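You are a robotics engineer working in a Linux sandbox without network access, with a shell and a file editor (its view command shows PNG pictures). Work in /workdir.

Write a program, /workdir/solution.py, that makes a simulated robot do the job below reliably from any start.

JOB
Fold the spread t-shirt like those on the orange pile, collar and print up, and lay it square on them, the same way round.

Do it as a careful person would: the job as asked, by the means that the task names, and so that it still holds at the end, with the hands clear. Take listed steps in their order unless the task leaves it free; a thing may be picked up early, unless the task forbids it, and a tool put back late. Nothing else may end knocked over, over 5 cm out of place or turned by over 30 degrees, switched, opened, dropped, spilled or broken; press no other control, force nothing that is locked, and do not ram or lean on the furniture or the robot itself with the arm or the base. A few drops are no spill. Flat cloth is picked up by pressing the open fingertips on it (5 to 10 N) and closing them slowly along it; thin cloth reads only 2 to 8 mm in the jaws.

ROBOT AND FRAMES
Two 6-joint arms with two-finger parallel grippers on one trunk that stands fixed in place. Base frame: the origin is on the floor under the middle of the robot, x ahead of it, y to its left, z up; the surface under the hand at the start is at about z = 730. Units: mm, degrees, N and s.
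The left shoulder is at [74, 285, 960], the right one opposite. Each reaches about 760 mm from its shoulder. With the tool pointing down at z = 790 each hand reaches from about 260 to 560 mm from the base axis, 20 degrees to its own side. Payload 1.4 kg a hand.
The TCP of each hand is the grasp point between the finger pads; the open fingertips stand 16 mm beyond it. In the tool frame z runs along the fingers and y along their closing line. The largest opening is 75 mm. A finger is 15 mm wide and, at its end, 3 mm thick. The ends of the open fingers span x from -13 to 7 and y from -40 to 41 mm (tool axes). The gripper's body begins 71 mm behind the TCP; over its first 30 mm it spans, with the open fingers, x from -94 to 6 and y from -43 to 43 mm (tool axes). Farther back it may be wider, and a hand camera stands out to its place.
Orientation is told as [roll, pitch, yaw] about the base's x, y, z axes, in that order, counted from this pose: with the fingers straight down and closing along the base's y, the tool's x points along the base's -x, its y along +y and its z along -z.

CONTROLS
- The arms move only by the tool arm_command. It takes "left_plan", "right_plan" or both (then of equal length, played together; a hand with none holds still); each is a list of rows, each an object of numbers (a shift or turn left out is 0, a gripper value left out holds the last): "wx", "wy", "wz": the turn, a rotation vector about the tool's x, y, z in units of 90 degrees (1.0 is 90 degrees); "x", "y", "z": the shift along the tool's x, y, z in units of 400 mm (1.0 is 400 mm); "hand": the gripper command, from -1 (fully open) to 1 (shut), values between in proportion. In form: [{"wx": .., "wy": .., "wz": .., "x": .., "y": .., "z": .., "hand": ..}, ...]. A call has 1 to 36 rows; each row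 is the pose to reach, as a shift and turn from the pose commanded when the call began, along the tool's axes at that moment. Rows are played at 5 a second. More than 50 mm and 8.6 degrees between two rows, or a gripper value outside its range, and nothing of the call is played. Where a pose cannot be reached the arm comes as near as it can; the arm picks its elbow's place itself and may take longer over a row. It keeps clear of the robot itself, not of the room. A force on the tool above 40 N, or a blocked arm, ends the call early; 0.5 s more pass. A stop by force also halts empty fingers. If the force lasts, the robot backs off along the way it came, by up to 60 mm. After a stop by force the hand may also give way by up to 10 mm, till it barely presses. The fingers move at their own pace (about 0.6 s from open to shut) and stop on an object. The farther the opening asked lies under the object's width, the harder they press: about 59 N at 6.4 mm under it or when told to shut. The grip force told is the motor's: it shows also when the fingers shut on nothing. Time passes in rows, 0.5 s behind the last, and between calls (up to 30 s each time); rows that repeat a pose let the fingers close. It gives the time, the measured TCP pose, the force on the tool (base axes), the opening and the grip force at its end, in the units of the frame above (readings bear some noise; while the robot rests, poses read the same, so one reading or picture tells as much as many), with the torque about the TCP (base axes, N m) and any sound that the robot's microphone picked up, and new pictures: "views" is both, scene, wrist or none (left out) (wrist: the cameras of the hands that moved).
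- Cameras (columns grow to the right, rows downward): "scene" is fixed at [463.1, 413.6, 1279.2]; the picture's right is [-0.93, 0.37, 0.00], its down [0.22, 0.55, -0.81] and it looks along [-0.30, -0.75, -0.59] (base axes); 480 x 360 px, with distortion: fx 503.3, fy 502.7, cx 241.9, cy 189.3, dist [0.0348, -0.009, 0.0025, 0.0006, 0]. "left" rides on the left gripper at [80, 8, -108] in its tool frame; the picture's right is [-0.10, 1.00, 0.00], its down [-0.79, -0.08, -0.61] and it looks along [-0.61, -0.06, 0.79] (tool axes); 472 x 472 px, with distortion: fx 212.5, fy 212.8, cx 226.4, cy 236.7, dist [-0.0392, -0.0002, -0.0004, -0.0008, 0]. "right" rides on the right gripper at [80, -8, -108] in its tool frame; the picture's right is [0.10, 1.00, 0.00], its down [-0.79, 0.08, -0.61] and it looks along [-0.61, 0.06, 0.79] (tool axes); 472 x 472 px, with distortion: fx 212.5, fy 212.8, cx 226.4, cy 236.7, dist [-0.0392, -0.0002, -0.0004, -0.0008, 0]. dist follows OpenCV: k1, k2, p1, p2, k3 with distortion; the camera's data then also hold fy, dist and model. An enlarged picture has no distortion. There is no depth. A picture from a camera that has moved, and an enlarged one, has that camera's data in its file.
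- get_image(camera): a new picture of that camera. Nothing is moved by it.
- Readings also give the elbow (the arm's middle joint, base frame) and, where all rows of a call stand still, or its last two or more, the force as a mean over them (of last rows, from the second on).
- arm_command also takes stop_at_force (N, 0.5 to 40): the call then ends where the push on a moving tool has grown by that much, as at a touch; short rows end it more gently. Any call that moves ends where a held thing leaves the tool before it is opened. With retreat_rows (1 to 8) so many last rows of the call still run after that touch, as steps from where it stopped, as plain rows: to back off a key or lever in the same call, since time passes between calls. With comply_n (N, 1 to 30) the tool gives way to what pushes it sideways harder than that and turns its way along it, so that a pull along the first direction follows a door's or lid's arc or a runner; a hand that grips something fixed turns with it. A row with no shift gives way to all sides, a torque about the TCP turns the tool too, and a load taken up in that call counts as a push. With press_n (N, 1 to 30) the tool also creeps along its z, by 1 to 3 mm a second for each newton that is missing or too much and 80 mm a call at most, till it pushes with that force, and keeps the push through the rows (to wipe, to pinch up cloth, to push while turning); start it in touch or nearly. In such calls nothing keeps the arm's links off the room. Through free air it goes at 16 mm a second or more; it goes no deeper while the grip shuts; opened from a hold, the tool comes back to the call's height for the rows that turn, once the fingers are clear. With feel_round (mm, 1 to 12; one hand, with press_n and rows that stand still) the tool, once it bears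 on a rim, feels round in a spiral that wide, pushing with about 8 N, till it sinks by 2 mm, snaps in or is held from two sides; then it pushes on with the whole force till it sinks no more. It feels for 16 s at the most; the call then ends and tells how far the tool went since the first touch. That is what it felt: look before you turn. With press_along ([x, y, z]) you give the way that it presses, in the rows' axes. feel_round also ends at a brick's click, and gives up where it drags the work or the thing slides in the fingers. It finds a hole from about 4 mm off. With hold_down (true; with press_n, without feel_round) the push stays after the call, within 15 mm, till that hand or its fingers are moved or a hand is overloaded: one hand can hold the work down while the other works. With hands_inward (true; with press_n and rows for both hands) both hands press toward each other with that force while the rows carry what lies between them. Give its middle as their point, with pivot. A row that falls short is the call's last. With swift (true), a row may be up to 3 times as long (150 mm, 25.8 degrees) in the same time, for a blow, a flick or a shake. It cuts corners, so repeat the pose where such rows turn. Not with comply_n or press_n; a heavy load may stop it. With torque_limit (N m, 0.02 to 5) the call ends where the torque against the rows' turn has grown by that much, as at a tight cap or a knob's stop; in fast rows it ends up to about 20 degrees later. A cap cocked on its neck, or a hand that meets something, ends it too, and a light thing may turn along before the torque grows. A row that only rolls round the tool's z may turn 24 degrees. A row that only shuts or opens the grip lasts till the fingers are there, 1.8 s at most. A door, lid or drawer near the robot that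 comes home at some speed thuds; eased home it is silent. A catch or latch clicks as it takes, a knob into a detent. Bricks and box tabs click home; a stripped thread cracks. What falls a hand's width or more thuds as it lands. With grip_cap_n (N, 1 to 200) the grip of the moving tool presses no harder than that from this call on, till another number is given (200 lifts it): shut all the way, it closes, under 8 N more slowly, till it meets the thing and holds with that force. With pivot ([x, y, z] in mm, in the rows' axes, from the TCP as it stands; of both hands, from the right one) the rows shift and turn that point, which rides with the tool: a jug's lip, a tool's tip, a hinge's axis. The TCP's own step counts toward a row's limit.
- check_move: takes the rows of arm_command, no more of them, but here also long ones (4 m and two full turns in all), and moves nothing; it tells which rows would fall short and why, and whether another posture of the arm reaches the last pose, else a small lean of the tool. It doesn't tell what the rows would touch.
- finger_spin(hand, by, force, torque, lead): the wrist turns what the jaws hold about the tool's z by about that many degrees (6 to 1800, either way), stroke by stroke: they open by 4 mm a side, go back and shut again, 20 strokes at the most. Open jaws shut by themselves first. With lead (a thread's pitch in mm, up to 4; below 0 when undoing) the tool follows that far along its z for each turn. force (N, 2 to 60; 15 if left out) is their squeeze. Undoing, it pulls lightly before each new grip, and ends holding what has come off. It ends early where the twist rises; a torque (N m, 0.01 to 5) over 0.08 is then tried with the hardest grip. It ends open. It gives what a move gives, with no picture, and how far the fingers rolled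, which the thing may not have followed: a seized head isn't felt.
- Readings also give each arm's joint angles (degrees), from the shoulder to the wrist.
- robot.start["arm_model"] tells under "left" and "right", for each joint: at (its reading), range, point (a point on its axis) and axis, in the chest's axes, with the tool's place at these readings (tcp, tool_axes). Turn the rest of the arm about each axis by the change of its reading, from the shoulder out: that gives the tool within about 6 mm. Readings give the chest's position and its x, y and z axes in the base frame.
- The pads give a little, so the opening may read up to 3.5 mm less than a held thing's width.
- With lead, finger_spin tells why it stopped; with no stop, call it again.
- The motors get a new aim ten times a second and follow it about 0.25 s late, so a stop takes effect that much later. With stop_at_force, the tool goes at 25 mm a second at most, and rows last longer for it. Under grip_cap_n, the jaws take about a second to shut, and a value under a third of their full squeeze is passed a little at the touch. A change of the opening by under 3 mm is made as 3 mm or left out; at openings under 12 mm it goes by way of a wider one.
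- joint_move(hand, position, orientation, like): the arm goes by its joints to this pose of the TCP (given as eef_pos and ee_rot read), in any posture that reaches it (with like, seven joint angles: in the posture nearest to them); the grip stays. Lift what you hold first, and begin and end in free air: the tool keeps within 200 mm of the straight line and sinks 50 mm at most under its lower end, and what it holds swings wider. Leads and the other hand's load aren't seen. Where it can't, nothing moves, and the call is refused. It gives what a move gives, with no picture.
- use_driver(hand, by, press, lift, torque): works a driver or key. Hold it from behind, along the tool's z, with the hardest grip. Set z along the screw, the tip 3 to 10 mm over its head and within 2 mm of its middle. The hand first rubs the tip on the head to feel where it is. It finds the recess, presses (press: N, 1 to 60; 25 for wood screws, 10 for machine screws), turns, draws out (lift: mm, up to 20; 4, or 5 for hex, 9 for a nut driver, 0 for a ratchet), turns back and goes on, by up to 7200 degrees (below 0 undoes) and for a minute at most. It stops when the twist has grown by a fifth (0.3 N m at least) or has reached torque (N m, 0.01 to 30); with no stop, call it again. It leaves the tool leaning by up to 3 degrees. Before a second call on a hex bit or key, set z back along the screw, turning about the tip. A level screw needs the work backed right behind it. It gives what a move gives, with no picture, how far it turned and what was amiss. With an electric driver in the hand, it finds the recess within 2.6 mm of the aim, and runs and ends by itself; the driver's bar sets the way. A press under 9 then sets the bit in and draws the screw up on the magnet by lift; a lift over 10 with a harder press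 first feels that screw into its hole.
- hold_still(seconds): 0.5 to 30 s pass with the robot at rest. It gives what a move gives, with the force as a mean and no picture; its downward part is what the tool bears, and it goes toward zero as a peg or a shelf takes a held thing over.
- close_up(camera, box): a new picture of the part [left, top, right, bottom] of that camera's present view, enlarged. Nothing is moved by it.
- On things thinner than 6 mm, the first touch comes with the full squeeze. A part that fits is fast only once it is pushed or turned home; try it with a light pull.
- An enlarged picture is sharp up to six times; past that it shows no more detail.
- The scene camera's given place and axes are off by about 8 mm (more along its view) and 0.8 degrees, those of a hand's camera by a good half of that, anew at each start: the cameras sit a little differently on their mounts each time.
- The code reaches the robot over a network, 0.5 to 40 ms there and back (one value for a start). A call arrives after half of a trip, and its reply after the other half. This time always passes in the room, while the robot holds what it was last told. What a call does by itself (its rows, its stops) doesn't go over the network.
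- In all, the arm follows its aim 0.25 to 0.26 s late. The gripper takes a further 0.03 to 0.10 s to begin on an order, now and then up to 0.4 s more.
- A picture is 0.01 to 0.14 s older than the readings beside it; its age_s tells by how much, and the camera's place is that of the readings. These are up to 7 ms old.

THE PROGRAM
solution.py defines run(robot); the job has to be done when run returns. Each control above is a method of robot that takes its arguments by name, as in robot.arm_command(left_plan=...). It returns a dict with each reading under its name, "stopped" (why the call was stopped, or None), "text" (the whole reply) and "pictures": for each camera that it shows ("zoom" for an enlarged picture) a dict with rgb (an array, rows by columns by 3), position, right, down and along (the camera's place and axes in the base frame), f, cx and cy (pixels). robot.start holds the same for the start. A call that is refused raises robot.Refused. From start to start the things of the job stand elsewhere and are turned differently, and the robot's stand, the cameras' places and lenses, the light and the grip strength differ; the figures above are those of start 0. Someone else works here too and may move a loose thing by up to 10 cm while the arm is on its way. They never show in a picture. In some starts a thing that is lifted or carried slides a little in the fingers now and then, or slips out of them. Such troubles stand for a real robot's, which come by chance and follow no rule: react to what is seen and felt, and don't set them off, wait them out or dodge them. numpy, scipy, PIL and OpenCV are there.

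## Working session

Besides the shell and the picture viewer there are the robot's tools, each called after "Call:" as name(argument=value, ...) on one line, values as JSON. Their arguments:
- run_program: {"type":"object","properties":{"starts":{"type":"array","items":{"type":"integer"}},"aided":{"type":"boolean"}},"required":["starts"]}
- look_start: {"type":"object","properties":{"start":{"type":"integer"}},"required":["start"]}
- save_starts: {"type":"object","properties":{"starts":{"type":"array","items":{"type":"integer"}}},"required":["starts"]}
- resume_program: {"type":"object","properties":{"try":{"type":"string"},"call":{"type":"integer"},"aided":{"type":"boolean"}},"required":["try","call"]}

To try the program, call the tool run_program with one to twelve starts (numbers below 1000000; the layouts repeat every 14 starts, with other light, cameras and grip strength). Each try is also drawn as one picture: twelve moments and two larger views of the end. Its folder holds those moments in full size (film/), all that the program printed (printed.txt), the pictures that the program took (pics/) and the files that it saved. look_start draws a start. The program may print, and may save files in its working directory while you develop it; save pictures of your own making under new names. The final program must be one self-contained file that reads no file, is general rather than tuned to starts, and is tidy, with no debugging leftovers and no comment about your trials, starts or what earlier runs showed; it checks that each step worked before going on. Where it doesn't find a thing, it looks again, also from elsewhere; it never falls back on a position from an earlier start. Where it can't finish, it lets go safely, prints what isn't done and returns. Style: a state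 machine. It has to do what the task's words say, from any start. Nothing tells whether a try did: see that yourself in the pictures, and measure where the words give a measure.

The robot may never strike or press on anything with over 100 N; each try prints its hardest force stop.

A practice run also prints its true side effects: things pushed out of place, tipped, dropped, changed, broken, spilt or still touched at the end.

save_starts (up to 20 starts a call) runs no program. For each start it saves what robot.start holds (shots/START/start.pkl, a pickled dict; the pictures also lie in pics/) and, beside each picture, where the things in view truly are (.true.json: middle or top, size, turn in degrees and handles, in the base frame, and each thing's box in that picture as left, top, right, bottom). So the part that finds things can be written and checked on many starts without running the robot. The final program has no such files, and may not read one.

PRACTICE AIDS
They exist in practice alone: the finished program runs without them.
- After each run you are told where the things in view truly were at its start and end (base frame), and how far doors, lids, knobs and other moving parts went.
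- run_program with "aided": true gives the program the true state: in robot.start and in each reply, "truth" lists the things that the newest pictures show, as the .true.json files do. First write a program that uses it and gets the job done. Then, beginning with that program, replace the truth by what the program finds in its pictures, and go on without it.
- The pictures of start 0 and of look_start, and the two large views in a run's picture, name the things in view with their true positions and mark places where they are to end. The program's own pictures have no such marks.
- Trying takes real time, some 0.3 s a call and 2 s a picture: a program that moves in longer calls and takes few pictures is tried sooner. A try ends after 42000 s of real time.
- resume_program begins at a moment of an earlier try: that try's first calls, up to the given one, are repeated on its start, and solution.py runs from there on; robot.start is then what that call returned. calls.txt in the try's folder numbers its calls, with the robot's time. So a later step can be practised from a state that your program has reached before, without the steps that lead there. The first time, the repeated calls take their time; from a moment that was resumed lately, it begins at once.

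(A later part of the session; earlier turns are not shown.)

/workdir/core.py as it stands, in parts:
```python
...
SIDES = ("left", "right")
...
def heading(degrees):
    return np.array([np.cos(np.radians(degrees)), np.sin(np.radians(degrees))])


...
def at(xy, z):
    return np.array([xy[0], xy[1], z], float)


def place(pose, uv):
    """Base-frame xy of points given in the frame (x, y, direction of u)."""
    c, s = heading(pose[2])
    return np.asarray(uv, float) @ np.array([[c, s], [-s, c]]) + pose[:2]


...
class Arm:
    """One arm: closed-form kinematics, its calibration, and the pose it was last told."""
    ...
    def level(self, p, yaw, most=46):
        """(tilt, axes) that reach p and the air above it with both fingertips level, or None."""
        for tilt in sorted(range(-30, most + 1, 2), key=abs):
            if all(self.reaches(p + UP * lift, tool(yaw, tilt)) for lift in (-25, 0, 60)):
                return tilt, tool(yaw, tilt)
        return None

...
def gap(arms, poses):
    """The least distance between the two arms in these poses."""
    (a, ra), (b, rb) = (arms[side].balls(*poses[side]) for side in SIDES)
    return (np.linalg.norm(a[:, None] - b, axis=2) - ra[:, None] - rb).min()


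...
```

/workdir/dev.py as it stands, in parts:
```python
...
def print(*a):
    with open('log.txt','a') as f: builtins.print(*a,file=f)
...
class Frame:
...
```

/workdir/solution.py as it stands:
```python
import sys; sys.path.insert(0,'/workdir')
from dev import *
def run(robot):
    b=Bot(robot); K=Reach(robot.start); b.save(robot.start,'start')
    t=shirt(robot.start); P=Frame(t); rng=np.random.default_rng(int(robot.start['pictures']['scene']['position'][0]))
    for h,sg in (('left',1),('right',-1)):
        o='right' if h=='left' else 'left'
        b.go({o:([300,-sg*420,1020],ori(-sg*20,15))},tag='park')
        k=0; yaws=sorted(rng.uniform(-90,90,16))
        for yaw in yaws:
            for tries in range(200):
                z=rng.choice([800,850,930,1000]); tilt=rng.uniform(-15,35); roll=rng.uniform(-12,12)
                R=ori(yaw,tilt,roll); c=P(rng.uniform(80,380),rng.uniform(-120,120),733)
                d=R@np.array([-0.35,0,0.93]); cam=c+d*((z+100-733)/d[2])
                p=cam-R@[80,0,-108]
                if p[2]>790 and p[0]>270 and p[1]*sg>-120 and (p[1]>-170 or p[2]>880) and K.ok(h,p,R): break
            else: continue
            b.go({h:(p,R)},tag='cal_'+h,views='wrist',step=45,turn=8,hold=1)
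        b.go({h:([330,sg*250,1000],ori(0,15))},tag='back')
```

View /workdir/start0/pics/000_scene.png

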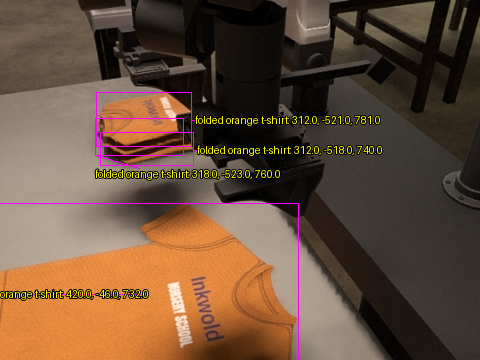

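```bash
cd /workdir && cat runs/005_start7/solution.py && cat runs/005_start7/printed.txt | cut -c1-220 | head -90; python -c "
import pickle,json,glob
from dev import Frame
import numpy as np
for s in range(14):
    t=json.load(open(glob.glob(f'shots/{s}/pics/*scene.true.json')[0]))
    t=t if isinstance(t,list) else t.get('things',t)
    if s==0: print(json.dumps(t)[:2500])
"
```

```text
import sys; sys.path.insert(0,'/workdir')
from dev import *
VAR={397:(75,0),429:(50,0),420:(35,0),416:(50,1),428:(35,1),432:(25,1)}
def run(robot):
    t0=time.time(); print('wall',t0)
    b=Bot(robot); K=Reach(robot.start)
    t=shirt(robot.start); P=Frame(t); op,mode=VAR[int(t['centre'][0])]; print('variant',op,mode)
    p=P(170,0,745); h='left' if p[1]>0 else 'right'; o='right' if h=='left' else 'left'; sg=1 if h=='left' else -1
    y0=-85 if h=='left' else -15; turn=90-P.yaw
    b.go({o:([330,-sg*330,1000],ori(0,10)),h:(p+[0,0,90],K.press(h,p,y0))},tag='above')
    b.via({h:[(p+[0,0,20],None),(p,None)]},tag='near',step=25)
    b.still([h],7,press_n=7,press_along=down_axis(b,h),tag='press')
    print('real',time.time()-t0)
    n=16; q=np.array([430,50,745.])
    b.play({h:[(p+(q-p)*i/n,K.press(h,p+(q-p)*i/n,y0+turn*i/n)) for i in range(1,n+1)]},tag='spin',views='wrist')
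    print('real',time.time()-t0)
    b.go({h:(q+[0,0,110],None)},tag='up',step=45)
    resync(b,[h])
    r=b.go(LOOK,tag='look',views='both')
    P=Frame(shirt(r)); print('yaw now',P.yaw)
    G={'left':P(385,90,745),'right':P(62,90,745)}; Y={'left':P.yaw-180,'right':P.yaw}
    b.go({h:(G[h]+[0,0,80],K.press(h,G[h],Y[h])) for h in SIDES},hand=hand_for(op),tag='above')
    b.via({h:[(G[h]+[0,0,20],None),(G[h],None)] for h in SIDES},tag='near',step=25)
    b.still(SIDES,7,press_n=7,tag='press',views='wrist')
    b.still(SIDES,5,hand=np.linspace(hand_for(op),1,6)[1:],press_n=7,tag='shut',views='both')
    print('real',time.time()-t0)
    b.go({h:(G[h]+[0,0,55],None) for h in SIDES},tag='lift',step=20,views='both')
    resync(b,SIDES,6)
    half=np.linalg.norm(G['left']-G['right'])/2; YY={'left':-90,'right':90}
    def pair(x,z,y=90):
        out={}
        for h in SIDES:
            p=np.array([x,y+(half if h=='left' else -half),z]); out[h]=(p,K.free(h,p,ori(YY[h],0)))
        return out
    def path(pts,**kw):
        W=[pair(*q) for q in pts]; return b.via({h:[w[h] for w in W] for h in SIDES},**kw)
    x0=(G['left'][0]+G['right'][0])/2
    path([(x0+10,900),(x0+10,1000),(x0-30,1085),(230 if mode else 260,1090)],step=30,tag='hang',views='both')
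    print('real',time.time()-t0)
    path([(300,1040),(420,915)] if mode==0 else [(280,1050),(420,910)],step=28,tag='mid',views='both')
    path([(520,810),(560,762)],step=25,tag='laid',views='both')
    b.still(SIDES,2,hand=hand_for(45),tag='open',views='wrist')
    b.go({h:(b.cmd[h][0]+[0,0,80],None) for h in SIDES},tag='up')
    r=b.go(LOOK,hand=-1,tag='look',views='both')
    print('real',time.time()-t0)
wall 1798677480.1691937
variant 50 0
above t=3.1 stop= None
     l [386.1, 86.4, 838.5] [-0.6, 0.9, -82.1] cmd [392.2  79.3 835. ] F [-3.5, 3.4, -0.6] op 74.9 0.1
     r [328.6, -329.5, 989.9] [-0.5, -8.3, -1.3] cmd [ 330. -330. 1000.] F [0.4, -0.2, -2.7] op 74.9 0.1
near t=4.5 stop= None
     l [393.6, 80.1, 755.2] [0.2, 0.2, -84.0] cmd [392.2  79.3 745. ] F [0.6, -0.6, 1.4] op 74.9 0.0
     r [328.6, -329.9, 990.7] [-0.3, -8.5, -0.3] cmd [ 330. -330. 1000.] F [0.3, 0.3, -2.6] op 74.9 0.0
press t=6.4 stop= None
     l [397.3, 77.0, 748.8] [1.0, -0.5, -84.1] cmd [392.2  79.3 745. ] F [-0.3, 0.0, 6.8] op 74.9 0.1
     r [328.8, -330.0, 990.9] [-0.3, -8.5, -0.3] cmd [ 330. -330. 1000.] F [0.3, 0.4, -1.6] op 74.9 0.1
real 49.25231647491455
spin t=10.3 stop= None
     l [434.0, 49.0, 748.1] [-0.4, -1.2, 5.5] cmd [430.  50. 745.] F [-4.1, 2.6, 6.9] op 74.9 0.1
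     r [329.0, -330.1, 991.4] [-0.3, -8.6, -0.3] cmd [ 330. -330. 1000.] F [-0.3, -0.3, -1.4] op 74.9 0.0
     truth {'centre': [443.0, 64.0, 735.0], 'top_z': 767.0, 'own_corners': [[678.0, 86.0, 732.0], [473.0, 305.0, 732.0], [222.0, 106.0, 732.0], [463.0, -147.0, 733.0]], 'lies_open': 0.86, 'neck': [366.0, -64.0, 750.0]}
real 169.4798607826233
up t=11.5 stop= None
     l [434.6, 48.4, 826.1] [-0.3, -1.1, 6.8] cmd [430.  50. 855.] F [-0.7, 0.2, -0.6] op 74.9 0.1
     r [329.1, -330.2, 991.5] [-0.3, -8.7, -0.3] cmd [ 330. -330. 1000.] F [0.5, 0.8, -2.6] op 74.9 0.0
look t=13.4 stop= None
     l [345.5, 162.2, 1024.1] [-1.3, -10.7, 1.0] cmd [ 340.  170. 1020.] F [0.2, -1.2, 1.9] op 74.9 0.0
     r [339.1, -171.1, 1019.0] [1.2, -10.4, 1.3] cmd [ 340. -170. 1020.] F [-3.1, -1.3, -1.8] op 74.9 0.0
     truth {'centre': [441.0, 64.0, 735.0], 'top_z': 766.0, 'own_corners': [[674.0, 87.0, 732.0], [470.0, 306.0, 732.0], [218.0, 103.0, 732.0], [474.0, -147.0, 733.0]], 'lies_open': 0.87, 'neck': [368.0, -69.0, 743.0]}
yaw now 44.03334629058073
UNREACHABLE press left [490.03182265 242.43710812 745.        ] -135.96665370941926
above t=18.1 stop= None
     l [485.5, 234.6, 848.3] [1.6, -0.4, -129.9] cmd [490.  242.4 825. ] F [-0.3, -0.4, 1.1] op 50.0 0.0
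     r [257.1, 10.5, 828.6] [-0.9, 0.4, 42.9] cmd [257.8  17.9 825. ] F [-1.9, -2.9, 0.2] op 50.0 0.1
near t=19.5 stop= None
     l [485.1, 234.2, 767.2] [0.8, -0.8, -130.8] cmd [490.  242.4 745. ] F [0.2, 0.0, 0.3] op 50.0 0.1
     r [261.0, 17.8, 755.6] [-0.7, -0.2, 43.3] cmd [257.8  17.9 745. ] F [0.5, 0.0, 0.8] op 50.0 0.0
press t=21.4 stop= None
     l [490.2, 232.9, 748.2] [1.8, -0.3, -130.8] cmd [490.  242.4 745. ] F [0.0, -0.2, 3.0] op 50.0 0.1
     r [263.6, 22.2, 749.3] [-0.4, -1.4, 43.4] cmd [257.8  17.9 745. ] F [-0.8, -1.2, 7.6] op 50.0 0.0
     truth {'centre': [441.0, 64.0, 735.0], 'top_z': 766.0, 'own_corners': [[674.0, 87.0, 732.0], [470.0, 306.0, 733.0], [218.0, 103.0, 732.0], [474.0, -147.0, 733.0]], 'lies_open': 0.87, 'neck': [368.0, -69.0, 743.0]}
shut t=42.3 stop= None
     l [495.2, 235.8, 746.0] [2.0, 1.6, -130.8] cmd [490.  242.4 745. ] F [-1.6, -0.8, 9.6] op 3.6 14.1
     r [265.5, 21.2, 749.3] [-1.0, -1.5, 44.0] cmd [257.8  17.9 745. ] F [-1.2, -0.8, 9.2] op 3.2 14.2
     truth {'centre': [440.0, 67.0, 735.0], 'top_z': 763.0, 'own_corners': [[679.0, 102.0, 732.0], [487.0, 293.0, 736.0], [230.0, 88.0, 732.0], [476.0, -148.0, 733.0]], 'lies_open': 0.84, 'neck': [353.0, -68.0, 738.0]}
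real 871.529598236084
lift t=43.5 stop= None
     l [481.3, 237.9, 767.7] [-0.3, -0.2, -130.8] cmd [490.  242.4 800. ] F [0.3, 0.2, -1.7] op 3.6 13.3
     r [259.9, 13.8, 772.6] [-0.9, 0.2, 44.0] cmd [257.8  17.9 800. ] F [-0.9, -0.6, -1.4] op 3.2 13.6
     truth {'centre': [434.0, 66.0, 738.0], 'top_z': 768.0, 'own_corners': [[673.0, 117.0, 732.0], [475.0, 292.0, 732.0], [227.0, 75.0, 731.0], [477.0, -148.0, 733.0]], 'lies_open': 0.83, 'neck': [352.0, -71.0, 737.0]}
hang t=47.8 stop= None
     l [256.3, 222.7, 1097.4] [23.4, -6.7, -88.1] cmd [ 260.   251.5 1090. ] F [0.6, 0.3, 1.6] op 3.6 13.9
     r [266.9, -64.1, 1096.9] [-12.4, -14.2, 92.8] cmd [ 260.   -71.5 1090. ] F [2.5, 1.9, 3.5] op 3.2 14.0
     truth {'centre': [254.0, 92.0, 962.0], 'top_z': 1105.0, 'own_corners': [[189.0, 251.0, 880.0], [248.0, 250.0, 1033.0], [240.0, -57.0, 1039.0], [281.0, 45.0, 738.0]], 'lies_open': 0.18, 'neck': [263.0, -64.0, 950.0]}
real 1012.2563905715942
mid t=50.4 stop= None
     l [407.3, 241.5, 921.4] [-0.3, 0.6, -84.4] cmd [420.  251.5 915. ] F [-3.0, 1.2, -2.1] op 3.6 13.9
     r [412.7, -73.9, 924.1] [0.0, 0.6, 89.2] cmd [420.  -71.5 915. ] F [-4.8, -3.4, -3.0] op 3.2 13.7
     truth {'centre': [384.0, 96.0, 808.0], 'top_z': 921.0, 'own_corners': [[369.0, 303.0, 732.0], [395.0, 275.0, 859.0], [392.0, -52.0, 847.0], [317.0, 51.0, 731.0]], 'lies_open': 0.37, 'neck': [415.0, -67.0, 766.0]}
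laid t=52.8 stop= None
     l [553.8, 250.1, 773.7] [1.3, -0.1, -84.8] cmd [560.  251.5 762. ] F [-5.2, 0.4, 0.4] op 3.6 13.6
     r [555.0, -67.6, 782.0] [-12.7, -6.5, 90.4] cmd [560.  -71.5 762. ] F [0.6, -0.3, 0.5] op 3.2 13.9
     truth {'centre': [459.0, 102.0, 739.0], 'top_z': 786.0, 'own_corners': [[368.0, 318.0, 732.0], [513.0, 282.0, 736.0], [512.0, -46.0, 738.0], [320.0, 52.0, 731.0]], 'lies_open': 0.75, 'neck': [444.0, -71.0, 732.0]}
open t=54.5 stop= None
     l [553.0, 249.8, 773.4] [1.2, 0.0, -84.8] cmd [560.  251.5 762. ] F [-0.7, 0.1, 0.3] op 45.4 0.1
     r [560.4, -64.8, 780.0] [-14.2, -7.3, 90.7] cmd [560.  -71.5 762. ] F [0.6, 0.2, 1.2] op 44.6 0.0
     truth {'centre': [462.0, 102.0, 735.0], 'top_z': 753.0, 'own_corners': [[368.0, 318.0, 732.0], [512.0, 278.0, 736.0], [515.0, -45.0, 738.0], [320.0, 52.0, 731.0]], 'lies_open': 0.8, 'neck': [446.0, -71.0, 732.0]}
up t=55.7 stop= None
     l [554.0, 250.5, 831.3] [0.1, 0.2, -84.8] cmd [560.  251.5 842. ] F [-0.2, 0.7, 0.1] op 45.4 0.0
     r [559.5, -66.2, 831.3] [-13.3, -6.8, 90.6] cmd [560.  -71.5 842. ] F [-0.1, 0.7, -0.8] op 44.6 0.1
look t=58.9 stop= None
     l [346.0, 152.2, 1025.0] [-0.9, -10.5, 3.4] cmd [ 340.  170. 1020.] F [2.4, -0.7, 1.5] op 74.9 0.0
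     r [346.8, -166.2, 1025.0] [0.4, -10.8, 1.9] cmd [ 340. -170. 1020.] F [2.8, 1.1, 1.6] op 74.5 0.0
     truth {'centre': [462.0, 102.0, 735.0], 'top_z': 753.0, 'own_corners': [[368.0, 318.0, 732.0], [512.0, 278.0, 736.0], [515.0, -45.0, 738.0], [320.0, 52.0, 731.0]], 'lies_open': 0.8, 'neck': [446.0, -71.0, 732.0]}
real 1180.5386395454407
[{"name": "orange t-shirt", "centre": [420.0, -46.0, 732.0], "corners": [[610.0, -215.0, 732.0], [639.0, 84.0, 733.0], [342.0, 193.0, 733.0], [297.0, -265.0, 733.0]], "top_z": 739.0, "own_corners": [[610.0, -215.0, 732.0], [639.0, 84.0, 733.0], [342.0, 193.0, 733.0], [297.0, -265.0, 733.0]], "lies_open": 1.0, "neck": [241.0, -28.0, 732.0], "box": [-17, 203, 298, 383]}, {"name": "folded orange t-shirt", "centre": [312.0, -521.0, 781.0], "size": [180.0, 199.0, 20.0], "yaw": -90.0, "tilt": 0, "foot_top_z": [771.0, 791.0], "box": [96, 92, 191, 146]}, {"name": "folded orange t-shirt", "centre": [318.0, -523.0, 760.0], "size": [180.0, 199.0, 20.0], "yaw": -89.0, "tilt": 0, "foot_top_z": [748.0, 773.0], "box": [95, 118, 183, 155]}, {"name": "folded orange t-shirt", "centre": [312.0, -518.0, 740.0], "size": [180.0, 199.0, 20.0], "yaw": -91.0, "tilt": 0, "foot_top_z": [727.0, 752.0], "box": [100, 132, 193, 165]}]
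```

View /workdir/runs/005_start7/film.png

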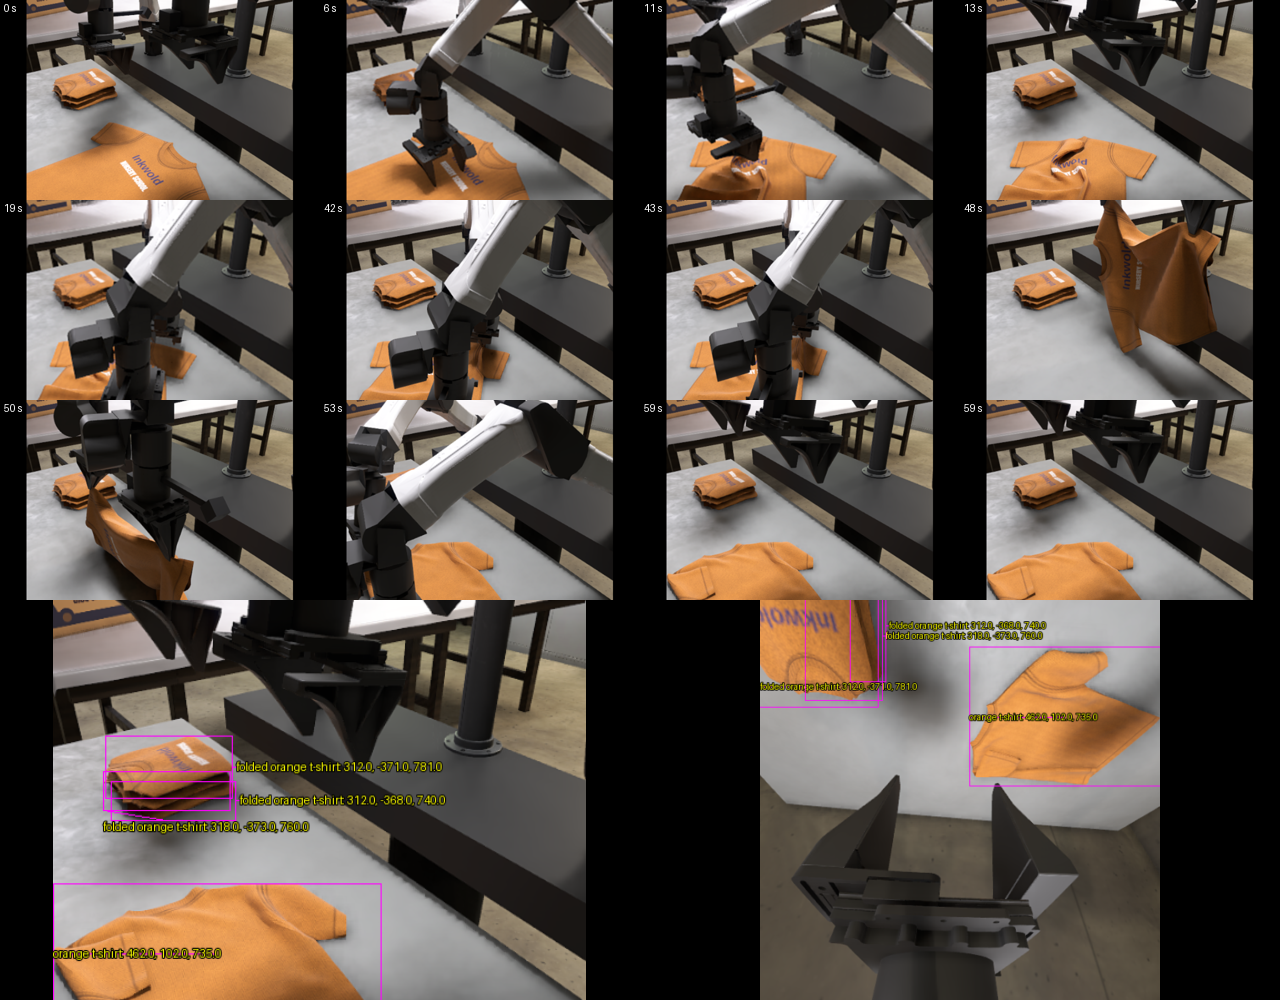

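```bash
cd /workdir && cat > t2.py <<'E'
import pickle,json,glob
from core import *
from dev import Frame
np.set_printoptions(precision=0,suppress=True,linewidth=200)
for f in ['runs/005_start7/rep_02_press.pkl','runs/005_start7/rep_03_shut.pkl']:
    print(pickle.load(open(f,'rb'))['text'][:420]); print()
L=[]
for s in range(14):
    st=pickle.load(open(f'shots/{s}/start.pkl','rb'))
    T={}
    for f in glob.glob(f'shots/{s}/pics/*.true.json'):
        for t in json.load(open(f)):
            T[(t['name'],t['centre'][2])]=t
    sh=[t for t in T.values() if 'neck' in t][0]; pile=[t for t in T.values() if t.get('foot_top_z',[0,0])[1]>785]
    P=Frame(sh); arms={h:Arm(h,st) for h in SIDES}; pose=np.r_[P.o,P.yaw]
    G={'left':at(place(pose,(370,88)),749),'right':at(place(pose,(58,88)),749)}
    lv={h:arms[h].level(G[h],P.yaw) for h in SIDES}
    g=gap(arms,{h:(G[h],lv[h][1]) for h in SIDES}) if all(lv.values()) else None
    print(s,pose,'pile',pile and (pile[0]['centre'][:2],pile[0]['yaw']),[lv[h] and lv[h][0] for h in SIDES],g and round(g),'|',np.array(st['left_eef_pos']),np.array(st['right_eef_pos']),arms['left'].base)
    L.append((pose,pile and pile[0]['centre']))
pickle.dump(L,open('tmp/layouts.pkl','wb'))
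for psi in (0,15,30,45,60):
    print('psi',psi,' cols: centre y -60..180')
    for cx in (340,370,400,430,460,490):
        row=[]
        for cy in range(-60,181,40):
            pose=np.r_[np.array([cx,cy])-190*heading(psi),psi]
            G={'left':at(place(pose,(370,88)),749),'right':at(place(pose,(58,88)),749)}
            lv={h:arms[h].level(G[h],psi) for h in SIDES}
            row.append('%3d/%3d/%3d'%(lv['left'][0],lv['right'][0],gap(arms,{h:(G[h],lv[h][1]) for h in SIDES})) if all(lv.values()) else '     -     ')
        print(cx,'nx %3d'%G['right'][0],' '.join(row))
E
python t2.py
```

```text
time_s: 21.4
left_eef_pos: [490.2, 232.9, 748.2]
left_ee_rot: [1.8, -0.3, -130.8]
left_force: [0.0, -0.2, 3.0]
left_mean force: [0.44, -0.44, 1.93]
left_wrist_torque: [-0.03, 0.06, 0.06]
left_opening: 50.0
left_grip_force: 0.1
left_joint angles: [13.6, 45.8, 0.0, 96.1, 36.7, 89.0, -117.2]
left_elbow: [262.9, 251.0, 1144.0]
right_eef_pos: [263.6, 22.2, 749.3]
right_ee_rot: [-0.4, -1.4, 43.4]
right_force: [-0.8, -1.2, 

time_s: 42.3
left_eef_pos: [495.2, 235.8, 746.0]
left_ee_rot: [2.0, 1.6, -130.8]
left_force: [-1.6, -0.8, 9.6]
left_mean force: [-2.27, -0.29, 8.65]
left_wrist_torque: [-0.02, 0.06, 0.0]
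left_opening: 3.6
left_grip_force: 14.1
left_joint angles: [13.7, 46.3, 0.0, 96.2, 35.1, 90.5, -117.1]
left_elbow: [265.1, 250.0, 1143.0]
right_eef_pos: [265.5, 21.2, 749.3]
right_ee_rot: [-1.0, -1.5, 44.0]
right_force: [-1.2, -0.8, 
Traceback (most recent call last):
  File "/workdir/t2.py", line 13, in <module>
    T[(t['name'],t['centre'][2])]=t
       ~^^^^^^^^
TypeError: string indices must be integers, not 'str'
```

```bash
cd /workdir && sed -i "s/for t in json.load(open(f)):/for t in (lambda j: j if isinstance(j,list) else j['things'])(json.load(open(f))):/; s/\['text'\]\[:420\]/['text'][-500:]/" t2.py && python t2.py
```

```text
0.4, -1.4, 43.4]
right_force: [-0.8, -1.2, 7.6]
right_mean force: [-0.15, -0.45, 4.53]
right_wrist_torque: [-0.13, -0.02, -0.06]
right_opening: 50.0
right_grip_force: 0.0
right_joint angles: [56.5, 47.5, 0.0, 92.2, 39.1, 90.7, 13.1]
right_elbow: [178.1, -121.1, 1138.1]
left joints allow a turn about the tool's z of: [0.0, -240.0]
right joints allow a turn about the tool's z of: [20.0, -80.0]
chest position: [-0.2, 0.1, 960.2]
chest axes: [[1.0, 0.0, 0.0001], [0.0, 1.0, 0.0], [-0.0001, 0.0, 1.0]]

5, 44.0]
right_force: [-1.2, -0.8, 9.2]
right_mean force: [-0.36, -1.72, 8.96]
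right_wrist_torque: [-0.04, -0.05, -0.02]
right_opening: 3.2
right_grip_force: 14.2
right_joint angles: [56.5, 47.5, 0.0, 92.1, 39.2, 91.2, 12.5]
right_elbow: [178.1, -121.1, 1138.1]
left joints allow a turn about the tool's z of: [0.0, -240.0]
right joints allow a turn about the tool's z of: [20.0, -90.0]
chest position: [-0.3, -0.0, 960.2]
chest axes: [[1.0, 0.0, 0.0003], [0.0, 1.0, 0.0001], [-0.0003, -0.0001, 1.0]]

0 [226. -27.  -6.] pile ([312.0, -521.0], -90.0) [36, 0] 1 | [272.  27. 967.] [ 285. -273.  940.] [ 60. 300. 919.]
1 [300.  38.   1.] pile ([412.0, -371.0], -90.0) [40, 16] 7 | [330. 215. 940.] [323. -90. 941.] [ 60. 300. 919.]
2 [204.  62.   8.] pile ([312.0, -321.0], -90.0) [10, None] None | [355. 247. 941.] [270. -32. 942.] [ 60. 300. 919.]
3 [333. 114.  -8.] pile ([412.0, -321.0], -90.0) [None, None] None | [328. 223. 990.] [325. -77. 942.] [ 60. 300. 919.]
4 [222. -77.   6.] pile ([312.0, -471.0], -90.0) [30, -2] 40 | [264.  72. 969.] [ 329. -217.  942.] [ 60. 300. 919.]
5 [315.  82.   6.] pile ([412.0, -371.0], -90.0) [38, 32] 26 | [336. 209. 941.] [ 313. -111.  967.] [ 60. 300. 919.]
6 [309. 155. -10.] pile ([412.0, -321.0], -90.0) [42, None] None | [ 293.  162. 1010.] [321. -88. 968.] [ 60. 300. 919.]
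7 [234.  86.  -2.] pile ([312.0, -371.0], -90.0) [24, None] None | [ 282.  181. 1017.] [ 318. -101.  942.] [ 60. 300. 919.]
8 [277.  38. -12.] pile ([362.0, -421.0], -90.0) [46, 8] -37 | [305. 139. 986.] [ 348. -183.  942.] [ 60. 300. 919.]
9 [239. -19.  -8.] pile ([312.0, -471.0], -90.0) [40, 0] -10 | [261.  71. 973.] [ 274. -190. 1025.] [ 60. 300. 919.]
10 [ 287. -101.    3.] pile ([362.0, -521.0], -90.0) [None, 0] None | [272.  22. 976.] [ 317. -234. 1017.] [ 60. 300. 919.]
11 [296. 161. -20.] pile ([362.0, -371.0], -90.0) [42, None] None | [303. 139. 963.] [318. -95. 942.] [ 60. 300. 919.]
12 [239.  49. -14.] pile ([312.0, -421.0], -90.0) [36, 0] -36 | [ 298.  155. 1012.] [ 360. -160.  942.] [ 60. 300. 919.]
13 [180. -84.  -2.] pile ([312.0, -471.0], -90.0) [30, -18] 5 | [268.  39. 993.] [ 345. -189.  942.] [ 60. 300. 919.]
psi 0  cols: centre y -60..180
340 nx 208  18/-30/  6  12/-30/  9      -           -           -           -           -     
370 nx 238  24/-18/ 16  20/-18/ 16  16/-18/ 15      -           -           -           -     
400 nx 268  32/ -4/ 21  26/ -4/ 18  22/ -4/ 14      -           -           -           -     
430 nx 298  38/  0/ 15  34/  0/ 10  30/  0/  6  26/ 10/ 11      -           -           -     
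460 nx 328  46/  0/  1  40/  0/ -1  36/  2/ -5  32/ 16/  7  30/ 36/  7      -           -     
490 nx 358      -           -       44/ 10/ -3  40/ 24/ 11  38/ 40/ 12      -           -     
psi 15  cols: centre y -60..180
340 nx 189      -           -           -           -           -           -           -     
370 nx 219  12/-26/ 20   8/-26/ 24      -           -           -           -           -     
400 nx 249  22/-12/ 46  16/-12/ 53  12/-12/ 49      -           -           -           -     
430 nx 279  30/  0/ 57  24/  0/ 61  20/  0/ 58  18/  0/ 48      -           -           -     
460 nx 309  38/  0/ 49  32/  0/ 49  28/  0/ 43  24/  2/ 39  22/ 14/ 45      -           -     
490 nx 339  46/  0/ 33  40/  0/ 33  36/  0/ 29  32/  8/ 41  30/ 18/ 47  28/ 30/ 45  28/ 44/ 46
psi 30  cols: centre y -60..180
340 nx 181      -           -           -           -           -           -           -     
370 nx 211   0/-28/ 31   0/-28/ 31      -           -           -           -           -     
400 nx 241   4/-14/ 63   0/-14/ 69   0/-14/ 69   0/-14/ 69      -           -           -     
430 nx 271  14/  0/ 74  10/  0/ 81   6/  0/ 88   4/  0/ 92   4/  0/ 81      -           -     
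460 nx 301  26/  0/ 60  20/  0/ 66  16/  0/ 71  14/  0/ 74  12/  2/ 79  12/ 12/ 78  12/ 22/ 74
490 nx 331  36/  0/ 56  30/  0/ 57  26/  0/ 60  22/  0/ 63  20/  6/ 75  20/ 16/ 86  20/ 26/ 82
psi 45  cols: centre y -60..180
340 nx 184      -           -           -           -           -           -           -     
370 nx 214   0/-24/ 41   0/-24/ 41   0/-24/ 41      -           -           -           -     
400 nx 244   0/ -4/ 95   0/ -4/ 95   0/ -4/ 95   0/ -4/ 95   0/ -4/ 95   0/ -4/ 95      -     
430 nx 274   0/  0/100   0/  0/100   0/  0/100   0/  0/100   0/  0/100   0/  0/100   0/  8/107
460 nx 304   4/  0/ 92   0/  0/100   0/  0/100   0/  0/100   0/  0/100   0/  4/106   0/ 12/114
490 nx 334  18/  0/ 68  12/  0/ 77   8/  0/ 84   6/  0/ 88   6/  0/ 88   6/  8/100   8/ 16/109
psi 60  cols: centre y -60..180
340 nx 197      -           -           -           -           -           -           -     
370 nx 227   0/ -6/ 92   0/ -6/ 92   0/ -6/ 92   0/ -6/ 92   0/ -6/ 92   0/ -6/ 92   0/ -6/ 92
400 nx 257   0/  0/100   0/  0/100   0/  0/100   0/  0/100   0/  0/100   0/  0/100   0/  0/100
430 nx 287   0/  0/100   0/  0/100   0/  0/100   0/  0/100   0/  0/100   0/  0/100   0/  2/103
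460 nx 317   0/  0/100   0/  0/100   0/  0/100   0/  0/100   0/  0/100   0/  0/100   0/  6/109
490 nx 347   0/  0/100   0/  0/100   0/  0/100   0/  0/100   0/  0/100   0/  2/103   0/ 10/115
```

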